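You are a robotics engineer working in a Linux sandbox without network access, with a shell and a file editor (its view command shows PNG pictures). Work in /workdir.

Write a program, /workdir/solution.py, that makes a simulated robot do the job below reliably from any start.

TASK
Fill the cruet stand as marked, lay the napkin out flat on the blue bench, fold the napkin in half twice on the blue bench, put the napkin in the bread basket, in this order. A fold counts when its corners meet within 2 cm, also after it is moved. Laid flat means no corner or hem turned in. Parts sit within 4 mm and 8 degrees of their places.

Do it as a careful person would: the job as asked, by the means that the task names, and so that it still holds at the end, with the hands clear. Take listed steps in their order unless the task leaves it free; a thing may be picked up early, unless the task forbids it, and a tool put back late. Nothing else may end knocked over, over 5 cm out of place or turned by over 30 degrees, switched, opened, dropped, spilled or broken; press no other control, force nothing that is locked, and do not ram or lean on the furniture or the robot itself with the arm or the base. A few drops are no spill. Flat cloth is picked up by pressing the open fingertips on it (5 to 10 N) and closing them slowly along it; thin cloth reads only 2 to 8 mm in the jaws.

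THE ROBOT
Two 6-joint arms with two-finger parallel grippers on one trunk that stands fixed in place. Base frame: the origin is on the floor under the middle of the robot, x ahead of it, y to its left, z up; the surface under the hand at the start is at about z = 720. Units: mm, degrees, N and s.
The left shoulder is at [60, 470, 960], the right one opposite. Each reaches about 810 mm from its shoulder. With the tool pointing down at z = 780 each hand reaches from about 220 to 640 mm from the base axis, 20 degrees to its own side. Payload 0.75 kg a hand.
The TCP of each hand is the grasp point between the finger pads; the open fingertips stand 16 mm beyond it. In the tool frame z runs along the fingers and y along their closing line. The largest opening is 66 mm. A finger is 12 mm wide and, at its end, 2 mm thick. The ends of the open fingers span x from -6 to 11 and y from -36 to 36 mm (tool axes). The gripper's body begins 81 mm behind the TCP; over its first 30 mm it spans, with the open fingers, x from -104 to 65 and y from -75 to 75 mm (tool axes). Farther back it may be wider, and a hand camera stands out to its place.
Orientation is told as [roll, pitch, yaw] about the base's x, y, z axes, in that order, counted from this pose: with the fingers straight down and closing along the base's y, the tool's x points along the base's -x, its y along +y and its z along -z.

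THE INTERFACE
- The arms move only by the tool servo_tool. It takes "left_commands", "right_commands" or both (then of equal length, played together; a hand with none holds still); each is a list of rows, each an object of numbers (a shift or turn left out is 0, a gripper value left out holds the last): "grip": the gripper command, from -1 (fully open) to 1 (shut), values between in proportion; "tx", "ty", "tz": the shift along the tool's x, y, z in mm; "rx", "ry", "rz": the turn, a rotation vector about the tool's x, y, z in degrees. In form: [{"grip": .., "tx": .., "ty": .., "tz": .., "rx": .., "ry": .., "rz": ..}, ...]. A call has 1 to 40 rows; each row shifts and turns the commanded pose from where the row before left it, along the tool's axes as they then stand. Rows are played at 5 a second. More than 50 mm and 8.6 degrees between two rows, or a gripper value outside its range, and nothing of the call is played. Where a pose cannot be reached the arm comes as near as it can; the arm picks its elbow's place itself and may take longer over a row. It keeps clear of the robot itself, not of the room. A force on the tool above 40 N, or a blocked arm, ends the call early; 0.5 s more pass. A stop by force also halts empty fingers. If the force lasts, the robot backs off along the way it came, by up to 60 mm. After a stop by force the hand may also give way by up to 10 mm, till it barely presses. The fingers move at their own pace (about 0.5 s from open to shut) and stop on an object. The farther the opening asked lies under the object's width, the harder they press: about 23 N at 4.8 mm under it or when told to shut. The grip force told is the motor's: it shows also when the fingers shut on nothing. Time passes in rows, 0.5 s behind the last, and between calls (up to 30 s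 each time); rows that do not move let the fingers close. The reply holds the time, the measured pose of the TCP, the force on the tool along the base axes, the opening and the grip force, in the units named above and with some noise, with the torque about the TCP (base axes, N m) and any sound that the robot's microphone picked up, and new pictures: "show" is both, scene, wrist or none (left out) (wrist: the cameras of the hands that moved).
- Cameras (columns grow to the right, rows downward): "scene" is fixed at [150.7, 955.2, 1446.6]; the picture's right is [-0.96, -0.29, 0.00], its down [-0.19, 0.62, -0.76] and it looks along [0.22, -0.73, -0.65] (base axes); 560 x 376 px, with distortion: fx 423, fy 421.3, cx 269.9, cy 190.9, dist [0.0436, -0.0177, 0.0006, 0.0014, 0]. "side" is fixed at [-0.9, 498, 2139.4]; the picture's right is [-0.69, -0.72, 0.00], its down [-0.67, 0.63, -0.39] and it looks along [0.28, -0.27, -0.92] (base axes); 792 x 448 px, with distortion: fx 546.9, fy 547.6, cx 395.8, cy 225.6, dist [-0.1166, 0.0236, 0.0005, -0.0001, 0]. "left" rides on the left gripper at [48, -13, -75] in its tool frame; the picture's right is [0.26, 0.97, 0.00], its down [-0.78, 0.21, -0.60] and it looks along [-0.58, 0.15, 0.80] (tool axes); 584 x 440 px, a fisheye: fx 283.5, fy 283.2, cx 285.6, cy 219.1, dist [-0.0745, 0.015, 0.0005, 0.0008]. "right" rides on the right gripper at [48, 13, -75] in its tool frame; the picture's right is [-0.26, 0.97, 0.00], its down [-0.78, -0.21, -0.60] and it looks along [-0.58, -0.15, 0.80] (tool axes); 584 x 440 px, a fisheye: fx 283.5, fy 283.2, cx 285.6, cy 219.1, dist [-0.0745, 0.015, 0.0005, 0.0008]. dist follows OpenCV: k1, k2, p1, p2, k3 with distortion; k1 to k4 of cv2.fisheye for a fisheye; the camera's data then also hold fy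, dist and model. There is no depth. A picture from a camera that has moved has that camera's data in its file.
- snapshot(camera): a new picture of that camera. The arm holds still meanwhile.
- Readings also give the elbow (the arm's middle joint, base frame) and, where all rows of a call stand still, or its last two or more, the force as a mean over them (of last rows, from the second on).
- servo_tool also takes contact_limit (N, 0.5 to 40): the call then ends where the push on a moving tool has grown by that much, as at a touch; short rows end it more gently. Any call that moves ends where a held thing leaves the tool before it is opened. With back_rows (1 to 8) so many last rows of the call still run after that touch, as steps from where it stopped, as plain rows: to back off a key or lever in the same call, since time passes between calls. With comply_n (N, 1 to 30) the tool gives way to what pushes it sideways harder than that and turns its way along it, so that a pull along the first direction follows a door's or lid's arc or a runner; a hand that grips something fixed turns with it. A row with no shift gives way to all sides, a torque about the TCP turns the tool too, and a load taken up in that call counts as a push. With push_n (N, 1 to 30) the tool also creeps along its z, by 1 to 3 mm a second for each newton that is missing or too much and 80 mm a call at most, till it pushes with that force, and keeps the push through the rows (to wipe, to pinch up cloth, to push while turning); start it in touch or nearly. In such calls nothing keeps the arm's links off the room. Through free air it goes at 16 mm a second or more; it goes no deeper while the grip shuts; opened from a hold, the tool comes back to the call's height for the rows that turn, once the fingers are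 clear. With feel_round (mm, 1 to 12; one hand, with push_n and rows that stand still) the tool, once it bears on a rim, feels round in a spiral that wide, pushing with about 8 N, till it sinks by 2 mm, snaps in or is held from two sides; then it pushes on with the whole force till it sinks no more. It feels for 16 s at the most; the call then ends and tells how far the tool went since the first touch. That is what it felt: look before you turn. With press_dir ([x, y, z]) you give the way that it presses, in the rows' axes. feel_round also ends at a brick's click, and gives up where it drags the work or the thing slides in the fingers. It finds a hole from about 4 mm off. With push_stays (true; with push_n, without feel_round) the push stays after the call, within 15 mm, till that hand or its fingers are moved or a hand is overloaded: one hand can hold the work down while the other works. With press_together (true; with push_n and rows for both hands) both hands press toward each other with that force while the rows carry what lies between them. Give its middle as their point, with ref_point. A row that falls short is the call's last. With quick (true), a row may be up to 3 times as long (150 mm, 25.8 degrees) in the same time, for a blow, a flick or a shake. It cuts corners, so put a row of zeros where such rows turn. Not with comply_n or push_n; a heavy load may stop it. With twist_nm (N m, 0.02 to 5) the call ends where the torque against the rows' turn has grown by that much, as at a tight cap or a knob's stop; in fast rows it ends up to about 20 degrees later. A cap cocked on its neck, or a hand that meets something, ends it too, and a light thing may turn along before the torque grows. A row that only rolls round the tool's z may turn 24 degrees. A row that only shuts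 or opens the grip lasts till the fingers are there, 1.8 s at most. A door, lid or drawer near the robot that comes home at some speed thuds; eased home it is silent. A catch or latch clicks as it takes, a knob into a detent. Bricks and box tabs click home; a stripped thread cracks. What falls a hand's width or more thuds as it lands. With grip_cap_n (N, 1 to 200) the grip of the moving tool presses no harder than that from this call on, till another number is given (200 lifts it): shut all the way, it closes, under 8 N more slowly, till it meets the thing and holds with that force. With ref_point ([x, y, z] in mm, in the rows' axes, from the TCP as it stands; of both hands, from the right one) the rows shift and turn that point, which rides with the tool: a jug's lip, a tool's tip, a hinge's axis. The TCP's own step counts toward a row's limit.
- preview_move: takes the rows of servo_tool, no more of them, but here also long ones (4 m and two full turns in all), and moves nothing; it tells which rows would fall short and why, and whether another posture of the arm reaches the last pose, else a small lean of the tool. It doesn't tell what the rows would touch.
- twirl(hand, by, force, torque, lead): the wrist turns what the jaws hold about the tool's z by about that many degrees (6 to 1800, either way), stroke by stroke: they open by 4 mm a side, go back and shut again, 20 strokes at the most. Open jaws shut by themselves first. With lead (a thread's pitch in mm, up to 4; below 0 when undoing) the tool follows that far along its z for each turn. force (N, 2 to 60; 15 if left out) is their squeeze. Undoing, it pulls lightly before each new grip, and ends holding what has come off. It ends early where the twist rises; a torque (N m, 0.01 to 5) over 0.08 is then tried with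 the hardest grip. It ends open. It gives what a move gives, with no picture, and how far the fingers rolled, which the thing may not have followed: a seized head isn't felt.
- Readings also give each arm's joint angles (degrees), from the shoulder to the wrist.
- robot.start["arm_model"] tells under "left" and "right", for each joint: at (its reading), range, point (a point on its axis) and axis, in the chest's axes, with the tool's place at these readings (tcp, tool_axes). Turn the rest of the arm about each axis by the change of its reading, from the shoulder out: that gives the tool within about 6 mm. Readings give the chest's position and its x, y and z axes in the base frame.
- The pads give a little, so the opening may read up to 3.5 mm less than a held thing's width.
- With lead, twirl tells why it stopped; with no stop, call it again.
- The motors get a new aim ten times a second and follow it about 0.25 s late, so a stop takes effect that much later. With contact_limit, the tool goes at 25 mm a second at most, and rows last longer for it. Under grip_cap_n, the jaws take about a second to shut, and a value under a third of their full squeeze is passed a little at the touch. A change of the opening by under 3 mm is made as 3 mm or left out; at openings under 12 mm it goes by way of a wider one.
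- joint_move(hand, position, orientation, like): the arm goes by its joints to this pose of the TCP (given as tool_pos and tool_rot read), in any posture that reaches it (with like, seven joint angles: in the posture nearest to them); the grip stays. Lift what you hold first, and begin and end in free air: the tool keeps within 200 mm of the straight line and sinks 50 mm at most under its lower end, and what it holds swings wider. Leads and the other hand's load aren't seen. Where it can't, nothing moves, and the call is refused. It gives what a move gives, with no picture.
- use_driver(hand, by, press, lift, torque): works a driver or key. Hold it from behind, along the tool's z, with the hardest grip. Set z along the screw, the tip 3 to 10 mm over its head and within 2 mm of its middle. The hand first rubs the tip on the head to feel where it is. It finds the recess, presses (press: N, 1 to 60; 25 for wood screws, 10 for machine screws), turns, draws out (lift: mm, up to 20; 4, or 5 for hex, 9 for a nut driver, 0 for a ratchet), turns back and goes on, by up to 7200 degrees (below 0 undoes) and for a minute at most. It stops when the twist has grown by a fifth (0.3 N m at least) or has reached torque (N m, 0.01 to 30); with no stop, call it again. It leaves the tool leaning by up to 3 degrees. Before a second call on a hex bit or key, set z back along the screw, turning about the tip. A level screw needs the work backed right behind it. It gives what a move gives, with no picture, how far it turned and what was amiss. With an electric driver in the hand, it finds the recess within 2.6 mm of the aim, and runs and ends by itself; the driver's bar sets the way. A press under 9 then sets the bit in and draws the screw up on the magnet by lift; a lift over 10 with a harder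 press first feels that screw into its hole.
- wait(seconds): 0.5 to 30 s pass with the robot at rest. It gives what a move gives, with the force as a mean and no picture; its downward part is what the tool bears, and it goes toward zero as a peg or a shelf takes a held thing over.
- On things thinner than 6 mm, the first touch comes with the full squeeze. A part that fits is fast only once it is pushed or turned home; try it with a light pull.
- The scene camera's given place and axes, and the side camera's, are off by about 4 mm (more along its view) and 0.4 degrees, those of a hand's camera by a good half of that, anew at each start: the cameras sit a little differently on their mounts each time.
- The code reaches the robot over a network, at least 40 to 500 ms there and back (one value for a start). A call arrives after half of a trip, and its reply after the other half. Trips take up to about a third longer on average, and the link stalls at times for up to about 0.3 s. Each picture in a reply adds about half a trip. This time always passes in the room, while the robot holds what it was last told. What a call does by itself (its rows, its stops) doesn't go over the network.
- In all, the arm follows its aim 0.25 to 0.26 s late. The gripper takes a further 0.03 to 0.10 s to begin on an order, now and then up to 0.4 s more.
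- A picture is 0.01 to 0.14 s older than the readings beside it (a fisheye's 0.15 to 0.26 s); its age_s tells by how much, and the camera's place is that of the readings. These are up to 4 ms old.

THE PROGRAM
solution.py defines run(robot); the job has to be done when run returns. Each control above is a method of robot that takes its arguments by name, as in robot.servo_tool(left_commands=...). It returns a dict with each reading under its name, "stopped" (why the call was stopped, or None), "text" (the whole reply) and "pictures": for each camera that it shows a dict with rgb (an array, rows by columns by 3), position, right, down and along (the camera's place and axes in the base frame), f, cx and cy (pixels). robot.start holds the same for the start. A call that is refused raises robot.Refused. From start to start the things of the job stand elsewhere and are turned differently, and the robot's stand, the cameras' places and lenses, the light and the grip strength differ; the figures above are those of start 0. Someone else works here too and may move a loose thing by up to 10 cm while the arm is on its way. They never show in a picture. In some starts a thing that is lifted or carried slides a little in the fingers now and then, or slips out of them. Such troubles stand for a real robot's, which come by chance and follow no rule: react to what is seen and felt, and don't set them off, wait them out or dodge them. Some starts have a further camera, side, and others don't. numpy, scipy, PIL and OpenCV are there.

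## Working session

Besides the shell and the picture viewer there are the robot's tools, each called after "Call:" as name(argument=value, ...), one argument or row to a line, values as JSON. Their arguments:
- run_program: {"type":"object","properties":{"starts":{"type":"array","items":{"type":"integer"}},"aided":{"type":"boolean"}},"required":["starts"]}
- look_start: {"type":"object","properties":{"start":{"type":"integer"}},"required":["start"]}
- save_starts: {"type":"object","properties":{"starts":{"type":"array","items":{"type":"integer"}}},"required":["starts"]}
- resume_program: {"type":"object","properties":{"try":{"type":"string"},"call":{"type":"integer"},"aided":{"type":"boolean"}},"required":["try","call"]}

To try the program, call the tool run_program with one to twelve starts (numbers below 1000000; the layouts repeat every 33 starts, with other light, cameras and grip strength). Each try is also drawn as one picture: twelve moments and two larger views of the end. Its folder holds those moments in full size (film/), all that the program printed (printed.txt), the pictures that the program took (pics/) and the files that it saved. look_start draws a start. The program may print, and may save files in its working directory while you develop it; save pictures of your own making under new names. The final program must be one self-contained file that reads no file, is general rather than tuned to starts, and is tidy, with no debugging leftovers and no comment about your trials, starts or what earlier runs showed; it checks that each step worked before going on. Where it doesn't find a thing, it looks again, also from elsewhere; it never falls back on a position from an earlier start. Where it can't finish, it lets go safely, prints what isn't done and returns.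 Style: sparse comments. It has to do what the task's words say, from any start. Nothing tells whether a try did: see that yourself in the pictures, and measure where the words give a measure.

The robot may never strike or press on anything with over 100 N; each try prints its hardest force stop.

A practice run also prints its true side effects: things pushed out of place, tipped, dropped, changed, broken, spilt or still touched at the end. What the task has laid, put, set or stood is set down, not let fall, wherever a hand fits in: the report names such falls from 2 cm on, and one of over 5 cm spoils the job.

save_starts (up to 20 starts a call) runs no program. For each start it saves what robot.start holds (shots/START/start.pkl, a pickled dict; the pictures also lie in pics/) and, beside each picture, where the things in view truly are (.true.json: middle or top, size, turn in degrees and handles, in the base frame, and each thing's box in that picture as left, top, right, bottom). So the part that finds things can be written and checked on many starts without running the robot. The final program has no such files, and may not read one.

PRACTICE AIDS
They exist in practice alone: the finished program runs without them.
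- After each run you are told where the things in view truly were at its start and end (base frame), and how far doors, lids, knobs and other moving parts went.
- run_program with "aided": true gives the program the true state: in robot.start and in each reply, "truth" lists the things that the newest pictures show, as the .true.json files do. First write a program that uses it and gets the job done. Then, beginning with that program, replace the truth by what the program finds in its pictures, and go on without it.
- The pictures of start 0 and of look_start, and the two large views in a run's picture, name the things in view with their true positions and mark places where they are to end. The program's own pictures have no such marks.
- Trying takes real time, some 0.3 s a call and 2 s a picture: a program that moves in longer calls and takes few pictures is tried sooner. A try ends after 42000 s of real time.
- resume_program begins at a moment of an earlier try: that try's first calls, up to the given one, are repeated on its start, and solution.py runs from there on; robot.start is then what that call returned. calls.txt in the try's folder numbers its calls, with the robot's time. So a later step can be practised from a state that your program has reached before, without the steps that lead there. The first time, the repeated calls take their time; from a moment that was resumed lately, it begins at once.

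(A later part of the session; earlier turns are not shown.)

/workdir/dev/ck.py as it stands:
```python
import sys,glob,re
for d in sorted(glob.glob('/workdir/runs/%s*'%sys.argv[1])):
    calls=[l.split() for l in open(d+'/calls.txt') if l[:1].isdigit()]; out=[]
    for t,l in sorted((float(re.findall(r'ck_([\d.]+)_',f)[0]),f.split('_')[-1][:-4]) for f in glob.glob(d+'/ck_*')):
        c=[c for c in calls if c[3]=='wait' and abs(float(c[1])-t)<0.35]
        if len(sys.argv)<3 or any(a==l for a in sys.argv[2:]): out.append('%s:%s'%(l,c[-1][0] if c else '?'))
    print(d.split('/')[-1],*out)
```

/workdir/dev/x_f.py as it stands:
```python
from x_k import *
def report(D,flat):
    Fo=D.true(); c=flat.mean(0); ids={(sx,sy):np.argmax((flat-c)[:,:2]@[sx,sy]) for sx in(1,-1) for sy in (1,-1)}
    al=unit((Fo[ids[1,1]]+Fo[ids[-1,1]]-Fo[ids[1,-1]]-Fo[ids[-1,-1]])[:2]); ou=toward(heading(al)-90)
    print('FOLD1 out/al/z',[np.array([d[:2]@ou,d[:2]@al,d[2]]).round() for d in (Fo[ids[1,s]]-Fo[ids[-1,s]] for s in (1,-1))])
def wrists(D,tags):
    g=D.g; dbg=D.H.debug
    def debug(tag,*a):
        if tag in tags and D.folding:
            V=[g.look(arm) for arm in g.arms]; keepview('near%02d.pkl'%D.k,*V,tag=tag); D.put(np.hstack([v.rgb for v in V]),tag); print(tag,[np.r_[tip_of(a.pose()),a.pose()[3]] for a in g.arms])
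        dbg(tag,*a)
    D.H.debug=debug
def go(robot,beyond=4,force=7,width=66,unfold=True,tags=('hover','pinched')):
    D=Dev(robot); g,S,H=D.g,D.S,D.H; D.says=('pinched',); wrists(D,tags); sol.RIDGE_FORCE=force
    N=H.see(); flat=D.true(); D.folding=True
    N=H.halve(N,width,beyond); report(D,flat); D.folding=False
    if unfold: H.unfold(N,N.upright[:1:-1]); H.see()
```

View /workdir/dev/o.png

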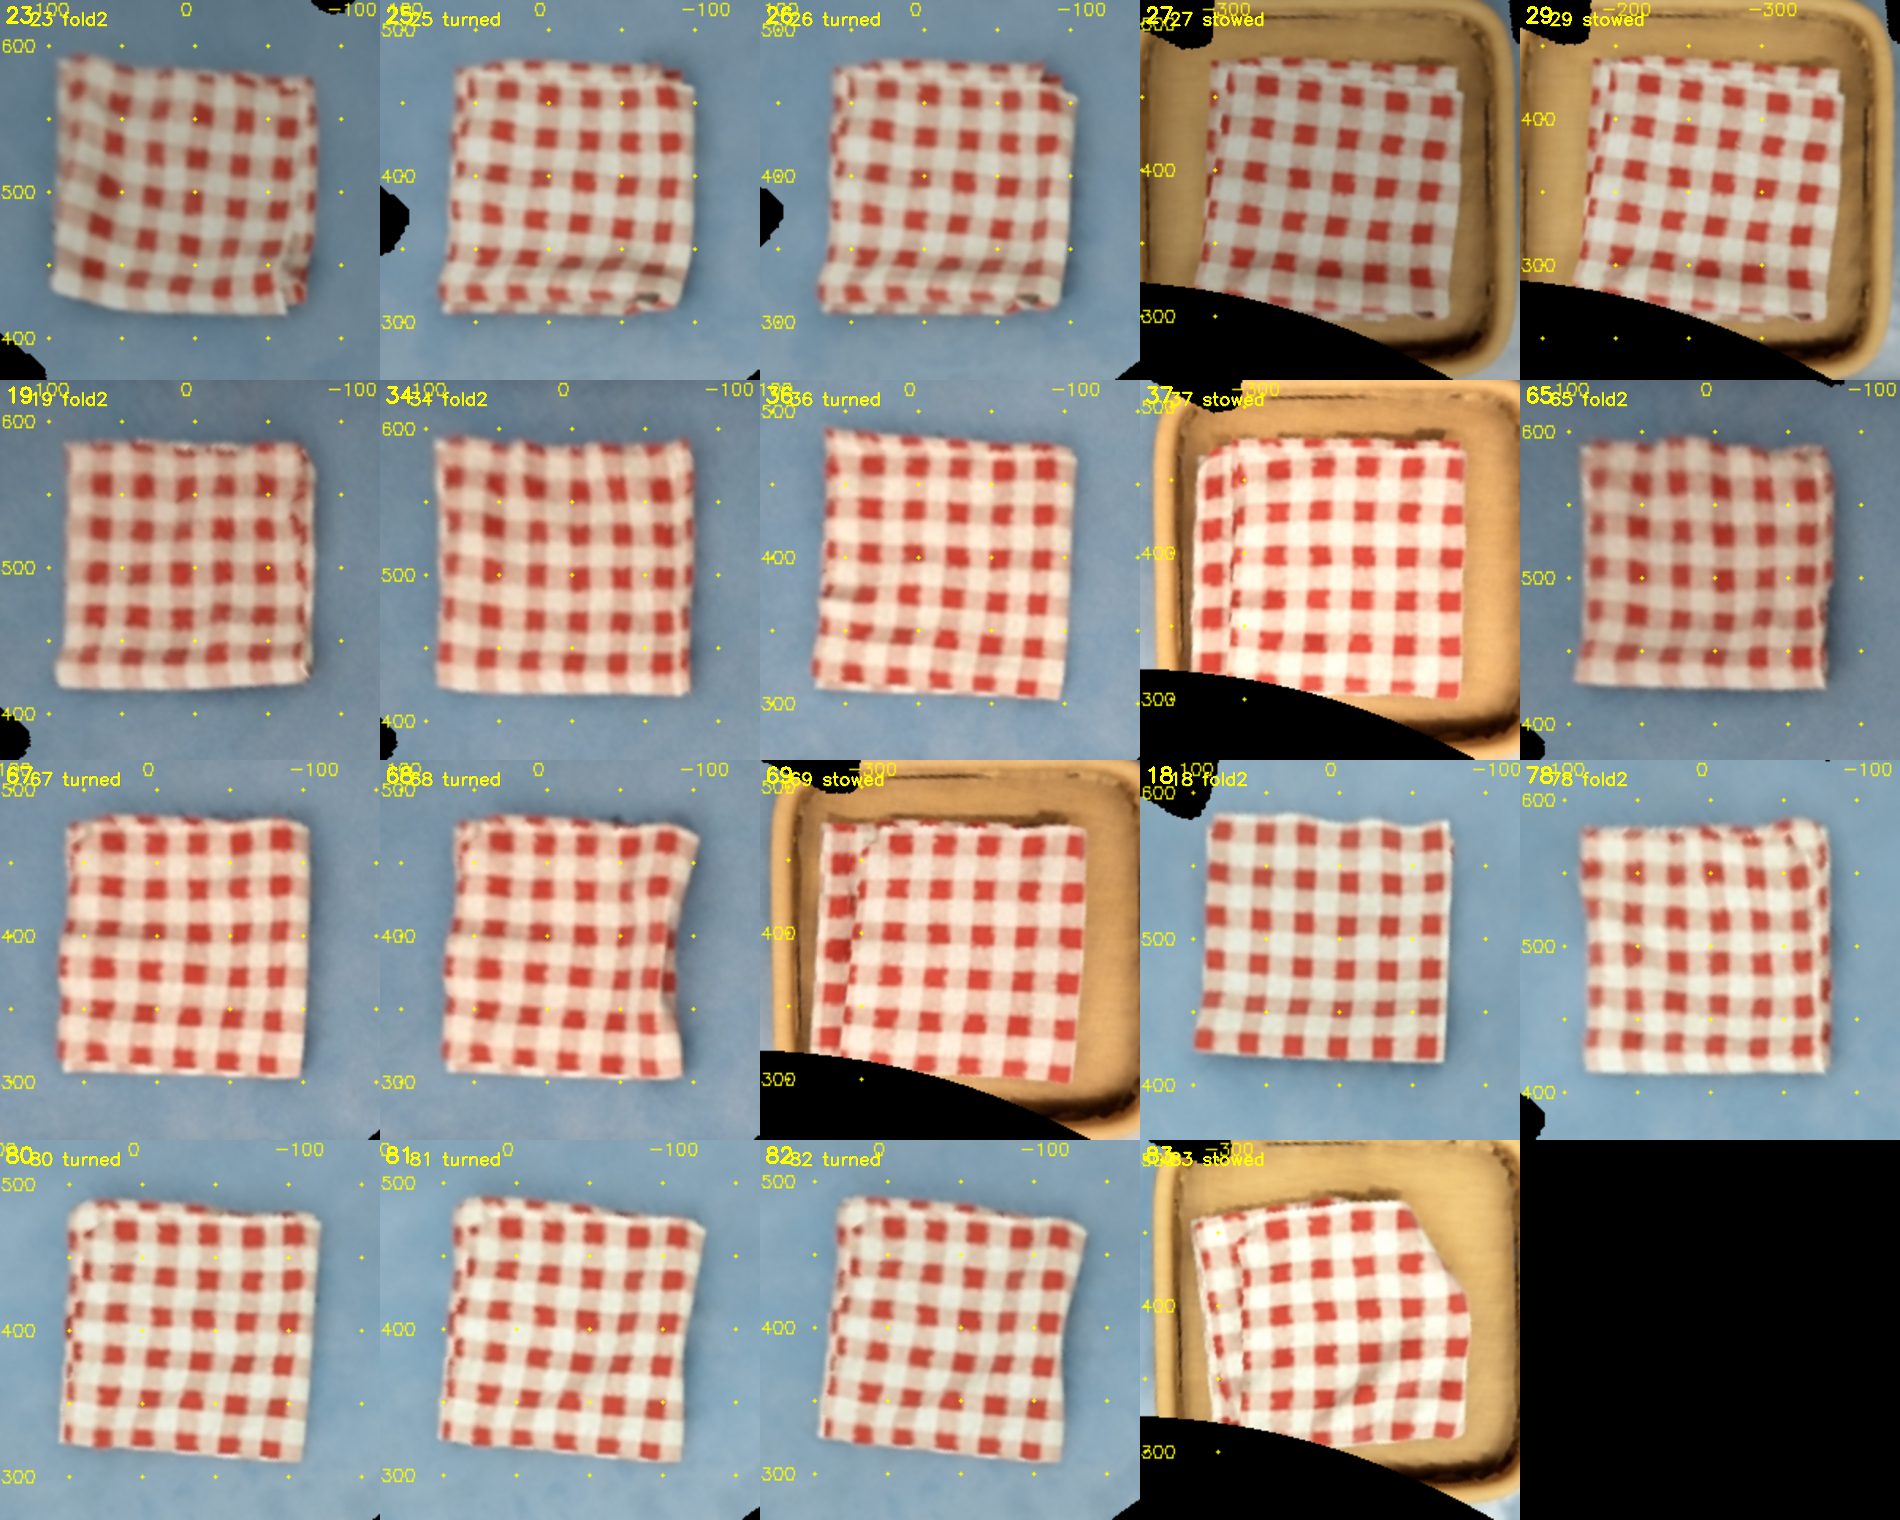

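```bash
cd /workdir/dev; for s in 79 80; do grep -E "clamp [0-9.]+ \[ ?2[0-9]\.[0-9]* +1[0-9]|^corner|^mouth|^under" ../runs/157_start$s/out.txt | cut -c1-170; echo; done | head -90; python3 ck.py 157_start79 | grep -E "turned|fold2"; cat x_stow.py | head -40; sed -n 1,80p x_a2.py
```

```text
corner [0.5 3.5]
mouth [17.2 -7.5  8.5] 61.21037734782794 7.279486123114235
corner [ 4.  21.5]
under 0.0
corner [-4.  6.]
[-0.6, 0.5, 3.5] [0.7, 0.9, 2.7] [0.5, 1.2, 2.3] [0.7, 1.4, 1.8] [1.3, 1.8, 2.3] [0.4, 0.9, 1.9] [0.7, 0.7, 2.8] clamp 0.0 [24.2 14.1  4.2]
corner [ 3.  -8.5]
[-0.7, 0.4, 2.5] [0.2, -0.4, 1.0] [0.3, 0.5, 0.4] [0.6, -0.2, 0.4] [1.3, -0.6, 0.3] [1.8, -1.0, 0.2] [2.2, -1.9, 0.1] clamp 0.0 [24.5 14.3  5.7]
corner [ 0.  -0.5]
[0.0, -0.4, 1.1] [-0.2, 0.9, 1.1] [0.5, 0.3, 0.3] [1.4, -1.0, 0.3] [1.5, -1.8, 0.1] [2.2, -2.5, 0.3] [-1.7, 0.6, 0.6] clamp 0.0 [24.  12.6  4.6]
corner [-0.5 -0.5]
[1.7, -0.0, 0.6] [1.1, 0.4, 1.5] [2.4, 0.7, 1.3] [1.8, 0.4, 0.2] [1.0, 0.2, 0.5] [2.4, -0.4, 0.3] [2.8, 0.3, -0.0] clamp 0.0 [25.2 13.1  5.3]
corner [0. 3.]
mouth [26.  -7.   5.4] 60.960878098938544 3.293033310815224
corner [ 7. 16.]
under 0.0
corner [2.5 5. ]
[-0.3, 1.3, 3.6] [-0.3, 1.9, 4.6] [0.3, 1.7, 2.1] [-0.2, 1.6, 1.8] [-0.9, 1.9, 1.3] [0.3, 1.3, 1.8] [0.3, 1.4, 2.6] clamp 0.0 [23.6 14.4  5.4]
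corner [ 0.5 -3.5]
[-0.3, 0.7, 1.1] [0.7, 0.8, 0.6] [0.4, 1.3, 0.4] [0.1, 1.5, 0.1] [-0.2, 1.6, 0.0] [0.2, 0.8, 0.4] [1.0, 0.9, 0.3] clamp 0.0 [22.9 14.   4.1]
corner [-0.5  0.5]
[1.0, 1.6, 1.0] [-0.0, 2.0, 1.9] [0.5, -0.0, -0.2] [1.6, -0.4, -0.0] [1.4, -0.9, -0.3] [1.6, -0.8, -0.2] [-0.0, 1.0, 0.6] clamp 0.0 [23.8 14.   4.4]
corner [-0.5 -1. ]
[-0.6, 0.2, 1.0] [-1.2, 1.3, 0.1] [0.7, -0.3, 0.1] [1.8, -1.0, 0.1] [1.7, -1.8, -0.0] [1.9, -2.0, -0.0] [-0.3, -0.4, 0.1] clamp 1.8 [22.6 13.2  3.7]
under 0.0
corner [ 2.  -0.5]
corner [3. 2.]
corner [0.  6.5]
mouth [11.8 -9.  10.5] 59.83317149368658 7.350923126737904
corner [ 4.5 21. ]
under 0.0
corner [-4.5 12.5]
[-0.6, -0.5, 3.3] [0.2, 0.4, 3.2] [0.9, 0.4, 1.5] [0.1, -0.1, 2.0] [-0.3, -0.1, 2.4] [-0.6, -0.5, 2.4] [0.0, -0.4, 3.3] clamp 2.0 [24.  12.8  5.1]
under 0.0
corner [2.  1.5]
corner [8.5 5. ]
corner [ 3. 11.]
mouth [ 14.5 -15.   17.8] 59.51573383466387 9.035516823763984
corner [ 3. 22.]
under 0.0
corner [1.5 8. ]
[-1.2, -0.6, 2.5] [-0.6, 0.2, 1.6] [0.7, 0.7, 2.5] [1.3, 0.5, 1.1] [1.8, 0.5, 2.3] [1.4, 1.0, 4.3] [0.1, 0.4, 1.9] clamp 2.0 [22.2 12.4  3.4]
under 0.0
corner [0.5 2. ]
corner [2. 1.]

corner [0.  2.5]
mouth [31. -5.  1.] 60.000003739111904 9.828140446783411
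corner [ 5.5 24. ]
under 0.0
corner [29.  -5.5]
[-1.4, 1.1, 1.9] [-1.4, 1.6, 3.5] [-1.8, 1.2, 2.1] [-1.3, 1.3, 2.5] [-1.3, 0.6, 2.2] [-2.0, 0.5, 1.6] [-2.1, 1.1, 2.4] clamp 0.0 [23.1 13.7  4.1]
corner [-19.5  -5. ]
[-0.8, 0.2, 0.9] [-0.3, -0.5, 0.2] [1.1, -0.8, 0.1] [1.8, -1.2, 0.1] [2.3, -1.1, 0.2] [3.3, -2.3, 0.2] [2.7, -0.9, 0.2] clamp 0.0 [24.2 14.   3.9]
corner [31.5 -1. ]
[-0.1, 1.3, 1.1] [0.1, -0.4, 0.4] [-0.1, -0.0, 0.0] [-0.1, 0.2, -0.0] [0.5, -0.4, 0.2] [0.8, -0.9, -0.2] [-0.7, 0.3, -0.0] clamp 0.0 [23.9 14.1  5.1]
corner [-19.5  16.5]
[1.7, -0.8, 0.3] [0.2, -0.7, 1.0] [1.7, -1.1, 0.1] [2.3, -2.8, 0.0] [2.3, -2.1, 0.2] [-0.7, 0.1, 0.3] [-0.8, -0.8, 0.8] clamp 1.8 [22.6 15.   3.4]
under 0.0
corner [  5. -10.]
corner [11.5  6.5]
corner [0.5 4.5]
mouth [15.3 -8.5  9.3] 72.29425164463309 12.277140389380637
corner [ 3.5 23. ]
under 0.0
corner [-6.5  1.5]
[-1.0, 0.9, 2.3] [-1.3, 0.7, 3.7] [-0.9, 0.2, 1.4] [-0.5, 1.7, 2.4] [-0.7, 0.3, 1.1] [-1.3, 0.1, 2.4] [-1.5, -0.7, 2.3] clamp 0.0 [22.7 12.9  3.5]
corner [ 2.  -6.5]
[0.6, -0.3, -0.1] [0.2, -0.1, 1.4] [0.8, -0.0, -0.1] [1.9, -2.5, 0.0] [1.0, -1.1, 0.3] [-0.0, -1.3, 0.5] [0.9, -1.8, -0.2] clamp 0.0 [23.8 13.6  3.9]
corner [-0.5  0. ]
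[1.1, 0.9, 2.0] [1.3, 0.2, 0.8] [0.3, -0.5, 0.7] [1.2, -1.3, -0.1] [2.3, -2.0, 0.1] [3.6, -3.1, -0.1] [0.1, 0.5, 0.5] clamp 0.0 [23.4 13.2  4.3]
corner [-1.5  0. ]
[0.6, 0.3, 0.8] [1.1, 0.8, 1.6] [1.8, -0.2, 0.3] [2.9, -0.0, 0.3] [3.1, -0.7, 0.3] [1.2, 0.7, 0.6] [1.8, 0.9, 0.8] clamp 0.0 [23.6 15.4  5. ]
corner [0. 0.]
mouth [18.8 -2.   8.6] 68.79541363852587 5.75248901793197
corner [ 4.5 22. ]
under 0.0
corner [-4. -1.]
[-1.3, -0.2, 2.8] [-1.0, 0.4, 3.0] [-1.5, 0.1, 2.0] [-0.9, 1.0, 1.8] [-1.2, 1.4, 1.5] [-1.3, -0.0, 2.1] [-0.7, 0.2, 2.9] clamp 0.0 [23.4 14.   4.1]
corner [ 1. -2.]
[0.2, 0.8, 0.6] [0.4, 1.7, 2.0] [0.1, 1.8, 0.2] [1.3, 0.6, 0.3] [2.2, -0.4, 0.1] [2.6, -1.5, 0.0] [0.1, 1.2, 0.4] clamp 0.0 [21.7 14.5  4.4]
corner [-0.5  0. ]
[-1.1, 0.9, 0.9] [-0.2, 0.3, 1.1] [-0.7, 0.1, 0.5] [-0.7, 0.9, 0.8] [0.9, 0.5, -0.1] [2.4, -1.3, -0.1] [2.3, -1.4, 0.2] clamp 0.0 [23.9 13.5  4.2]
corner [-0.5  0. ]
[-0.1, 0.5, 1.3] [-0.3, 1.7, 1.6] [-0.8, 1.6, 0.0] [-0.6, 2.6, 0.0] [-0.3, 2.9, 0.2] [-0.8, 2.1, 0.7] [0.4, 2.4, 1.9] clamp 0.0 [23.  14.1  4.5]
corner [0.5 4. ]
mouth [16.3 -7.   8.9] 41.28589327849658 11.027794920830196
corner [ 3.5 21.5]
under 0.0
corner [-7.5  6.5]
157_start79 look.0:304 look.1:326 look.2:349 look.3:385 look.4:415 look.5:429 look.6:445 look.11:492 fold1.13:530 fold1.16:644 fold2.19:773 look.21:786 look.22:808 look.23:838 look.24:871 look.26:897 fold1.31:952 fold2.34:1040 turned.36:1075 stowed.37:1100 look.38:1107 look.39:1128 look.40:1161 look.41:1189 look.42:1211 look.43:1241 look.44:1272 look.45:1300 look.46:1323 look.47:1353 look.48:1386 look.49:1403 look.50:1431 look.51:1445 look.52:1477 look.53:1492 look.54:1526 look.55:1540 look.56:1578 look.57:1594 fold1.62:1661 fold2.65:1742 turned.67:1779 turned.68:1803 stowed.69:1827 look.70:1834 look.71:1857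 look.72:1892 look.73:1926 look.74:1948 look.75:1975 look.76:1990 look.77:2023 look.78:2036 look.79:2066 look.80:2079 look.81:2094 look.82:2108
import sys; sys.path.insert(0,'/workdir/dev')
from devkit import *
def run(robot):
    g,S,T0,room,nap=setup(robot,'041_start0'); L,R=g.arms; H=Hands(g,S,room); k=0
    W=52
    d=toward(180); xy=np.array([436-W/2,-36.])
    c,pose=H.pinch_poses(R,xy,180,W,(0,))[0]
    pose=tipped(tip_of(pose),turn([0,np.degrees(3/W),0])@tool_axes(pose[3:]),pose[5])
    g.travel({L:[S.parking(L)],R:[raised(pose,150)]},220); g.travel({R:[raised(pose,50)]})
    H.pinch({R:pose},{R:d},W)
    at=lambda xy,h:leaning(R,np.r_[xy,720+h],pose[5])
    here=xy+W/2*d; b=room.basket[:2]; e=toward(135)
    g.move({R:[at(here,25)]},60); print(R.width); nap('up')
    g.move({R:[at(here+40*e,100),at(here+80*e,235)]},100); print(R.width); nap('high')
    end=b+[90-42,-90+24]
    g.move({R:[at(b+95*e,235)]},130); g.wait(1); png('top0.png',g.look('scene').rgb)
    g.move({R:[at(b+95*e,200),at(b+35*e,160),at(end,26)]},90); g.wait(0.5); print(R.width); nap('over')
    H.floor[R]+=6
    goals=H.touch_down({R:at(end,13)},3)
    f=np.linspace(0,1,5)[1:]
    g.play({R:[goals[R]+np.r_[-x*12*d,0,0,0,0] for x in f]},{R:1+f*(grip_for(28)-1)},pressing=True)
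    g.travel({R:[at(end-12*d,70)]},80); g.wait(.5); nap('free'); png('top1.png',g.look(R).rgb)
    p=end+12*d
    g.travel({R:[at(p,70),at(p,25)]},80,{R:1}); g.settle([R],2,2)
    goals=H.touch_down({R:at(p,13)},4); f=np.linspace(0,1,11)[1:]
    g.play({R:[goals[R]+np.r_[-x*31*d,0,0,0,0] for x in f]},{R:1+f*(grip_for(62)-1)},pressing=True)
    g.travel({R:[raised(R.pose(),60)]}); g.wait(.5); nap('spread'); png('top2.png',g.look(R).rgb)
    S.go(R,H.overview(R,room.basket)); g.wait(0.5); v=g.look(R); oc=nap('free')
    png('top3.png',topview([v],oc,(190,-400),(560,0),z=730))
from x_f import *
def shot(D,tag,*arms):
    V=[D.g.look(a) for a in arms or D.g.arms]; keepview('near%02d.pkl'%D.k,*V,tag=tag,oc=D.say(tag)); D.put(np.hstack([(255*(v.rgb/255.)**.7).astype(np.uint8) for v in V]),tag)
def probe(robot,last=52,force=10,along=49,inside=25,slope=52,gape=28):
    D=Dev(robot); g,S,H,K=D.g,D.S,D.H,D.K; previews(g)
    N=H.see('fold1'); fl,nl,nr,fr=N.upright; s=Scoop(g.right,nr,fr-nr,N.middle,6); c=Scoop(g.left,nl,fl-nl,N.middle); arm=g.left
    ends={c:Scoop(g.left,fl,nl-fl,N.middle),s:Scoop(g.right,fr,nr-fr,N.middle,6)}
    print('reach',g.right.posture(s.pose(56,0,0,gape)),g.right.posture(ends[s].pose(49,20,10,0,FLIP,43)))
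    pose=sloped(arm,s.point(along,inside,6),heading(-s.inward),slope,-90); place=along+(66-last)/2
    g.travel({g.right:[s.pose(place,-70,200,0,-45,46),s.pose(place,-24,65,0,-45,46),s.pose(place,-20,20,gape)],arm:[raised(pose,180),raised(pose,60),raised(pose,20)]},200,{g.right:grip_for(gape),arm:-1})
    g.travel({arm:[raised(pose,8)]},60); g.settle([arm],1.5,3); H.touch_down({arm:pose},force); D.say('down')
    H.work_jaws({arm:arm.goal},{arm:s.along},last); print(arm.width,tip_of(arm.pose()),s.point(place,inside,0)); shot(D,'arched')
    K.together([s],lambda s:[s.pose(place,-16,5,gape)],100); g.settle([s.arm],1.5,3)
    K.together([s],lambda s:[s.pose(place,-16,-4,gape)],20,pressing=True); floor=s.height(); print('floor',floor)
    for i,h in ENTRY:
        K.together([s],lambda s:[s.pose(place,i,floor+h,gape)],40,pressing=True); x=WHY_(g.reply)
        if x: print(i,x)
    shot(D,'under')
    K.together([s],lambda s:[s.pose(place,DEEP,floor+8,gape)],40); K.jaws([s],lambda s,w:s.pose(place,DEEP,floor+8,w),gape,0); print('clamp',s.arm.width,tip_of(s.arm.pose()),s.point(place,DEEP,8)); shot(D,'clamped')
    H.work_jaws({arm:arm.goal},{arm:np.zeros(2)},66); H.lift_off([arm]); shot(D,'let')
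    K.together([c],lambda s:[s.pose(along+4,-14,80,0,-45,46)],150,GAPE); K.slide_in({c:along+4}); K.clamp([c],along); D.ck('held')
    K.together(ends,lambda s:[s.pose(along+23,DEEP,68)],70); shot(D,'lifted'); print([K.left_behind(k) for k in ends])
    sol.FROM_END=along; sol.LANDED=(along-3,19,30)
    K.together(ends,lambda s:[K.arc(s,ends[s],share) for share in np.linspace(0,1,13)[3:]],110); g.settle(g.arms,2,3); shot(D,'over')
    over=lambda s,i,h,w:s.pose(along-3,i,h,w,FLIP,SLOPE+5); e,f=ends.values()
    K.together([e,f],lambda s:[over(s,19,22 if s is e else 12,0)],60); shot(D,'laid')
    K.jaws([e],lambda s,w:over(s,19,22,w),0,30); K.together([e],lambda s:[over(s,-14,24,30),over(s,-25,70,30)],60); D.say('left off')
    K.jaws([f],lambda s,w:over(s,19,12,w),0,30); K.together([f],lambda s:[over(s,-14,12,30),over(s,-25,70,30)],60); shot(D,'right off')
    K.withdraw([e,f],FLIP); H.see('fold2')
```

```bash
cd /workdir/dev; grep -A3 "pic18 fold2" ../runs/157_start80/out.txt | cut -c1-150; ls ../runs/157_start80 | grep -E "18\.|18p"; sed -n '/class Dev/,/^def /p' x_f.py | head -50; cd ../runs/157_start80; awk '$2>925 && $2<1075 && /snapshot/{print n,$0} /snapshot/{n++}' calls.txt; ls pics | grep png | grep -v ^000 | sort -n | awk '{print NR-1,$0}' | sed -n '118,145p' | tr '\n' ' '
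```

```text
1071 pic18 fold2
   seen 0.229 [128. 159. 170. 177.]  [ 1. 15.  1.  3.] [18. 15.] [12, 27, 10, 17] 
sides [127.9 158.6 170.4 177.4] 0.22912764003673095
mishap the second fold is crooked
ck_1073.8_fold2.18.pkl
ck_3318.9_fold2.78.pkl
look18.pkl
top18.png
111 660 941.1 s snapshot
112 663 943.8 s snapshot
113 667 950.8 s snapshot
114 682 968.9 s snapshot
115 696 985.8 s snapshot
116 710 1004.6 s snapshot
117 727 1024.9 s snapshot
118 731 1040.6 s snapshot
119 732 1040.8 s snapshot
120 742 1063.9 s snapshot
121 743 1064.2 s snapshot
122 746 1067.6 s snapshot
123 747 1067.8 s snapshot
124 750 1071.9 s snapshot
125 751 1072.2 s snapshot
117 784_right.png 118 788_left.png 119 789_right.png 120 799_left.png 121 800_right.png 122 804_left.png 123 805_right.png 124 808_left.png 125 809_right.png 126 815_left.png 127 816_right.png 128 840_left.png 129 841_right.png 130 871_left.png 131 872_right.png 132 902_left.png 133 903_right.png 134 931_left.png 135 932_right.png 136 963_left.png 137 964_right.png 138 994_left.png 139 995_right.png 140 1017_left.png 141 1018_right.png 142 1051_left.png 143 1052_right.png 144 1084_left.png 
```

```bash
cd /workdir/runs/157_start80/pics; ls | grep png | sort -n | awk -F_ '$1>715 && $1<810' | tr '\n' ' '; python3 -c "
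import cv2,numpy as np,glob
L=sorted(f for f in glob.glob('7[1-7]?_left.png'))[:4]+['788_left.png','799_left.png','800_right.png','804_left.png','808_left.png']
print(L)
ims=[cv2.imread(n) for n in L]
cv2.imwrite('/workdir/dev/o.png',np.vstack([np.hstack(ims[k:k+3]) for k in (0,3,6)]))"; cd /workdir/dev; grep -n "def keepview" -A12 *.py | head -30; grep -n "look%02d" *.py | head -5
```

```text
718_right.png 722_left.png 738_left.png 752_left.png 766_left.png 784_right.png 788_left.png 789_right.png 799_left.png 800_right.png 804_left.png 805_right.png 808_left.png 809_right.png ['722_left.png', '738_left.png', '752_left.png', '766_left.png', '788_left.png', '799_left.png', '800_right.png', '804_left.png', '808_left.png']
devkit.py:219:def keepview(name,*views,**more):
devkit.py-220-    vs=[copy.copy(v) for v in views]
devkit.py-221-    for v in vs: v.__dict__.pop('tones',None); v.arm=copy.copy(v.arm)
devkit.py-222-    save(name,dict(views=vs,**more))
devkit.py-223-def whole(robot,limit=24,zooms=True,setup=None):
devkit.py-224-    import traceback
devkit.py-225-    D=Dev(robot); g,S,M,F,H,K,J=D.g,D.S,D.M,D.F,D.H,D.K,D.J; D.zooms=zooms; D.limit=limit
devkit.py-226-    if setup: setup(D)
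devkit.py-227-    with quiet():
devkit.py-228-        try:
devkit.py-229-            if D.label=='start':
devkit.py-230-                V=S.begin(); D.mark(); keepview('empty.pkl',*V[-5:-4],room=D.room); D.ck('begun')
devkit.py-231-                try: F.fill(V)
devkit.py:187:            save('look%02d.pkl'%(s.k-1),dict(views=vs,oc=oc,room=s.room,t=getattr(s,'t',None))); s.ck('%s.%d'%(tag,s.k-1))
g11.py:11:                N=Napkin(*[pickle.load(open(d+'/look%02d.pkl'%int(m[1]),'rb'))[k] for k in ('views','room')])
g13.py:8:        d=pickle.load(open('/workdir/runs/%s/look%02d.pkl'%(r,int(k)),'rb')); oc=d['oc']; N=Napkin(d['views'],d['room']); t,u,b=max(N.tips,key=lambda t:t[2]); c=t+22*u
g14.py:8:        d=pickle.load(open('/workdir/runs/%s/look%02d.pkl'%(r,int(k)),'rb')); oc=d['oc']; c=oc[j,:2]
g15.py:6:        k=int(f.split('.')[-2]); L=pickle.load(open(d+'/look%02d.pkl'%k,'rb')); N=Napkin(L['views'],L['room']); oc=L['oc']
```

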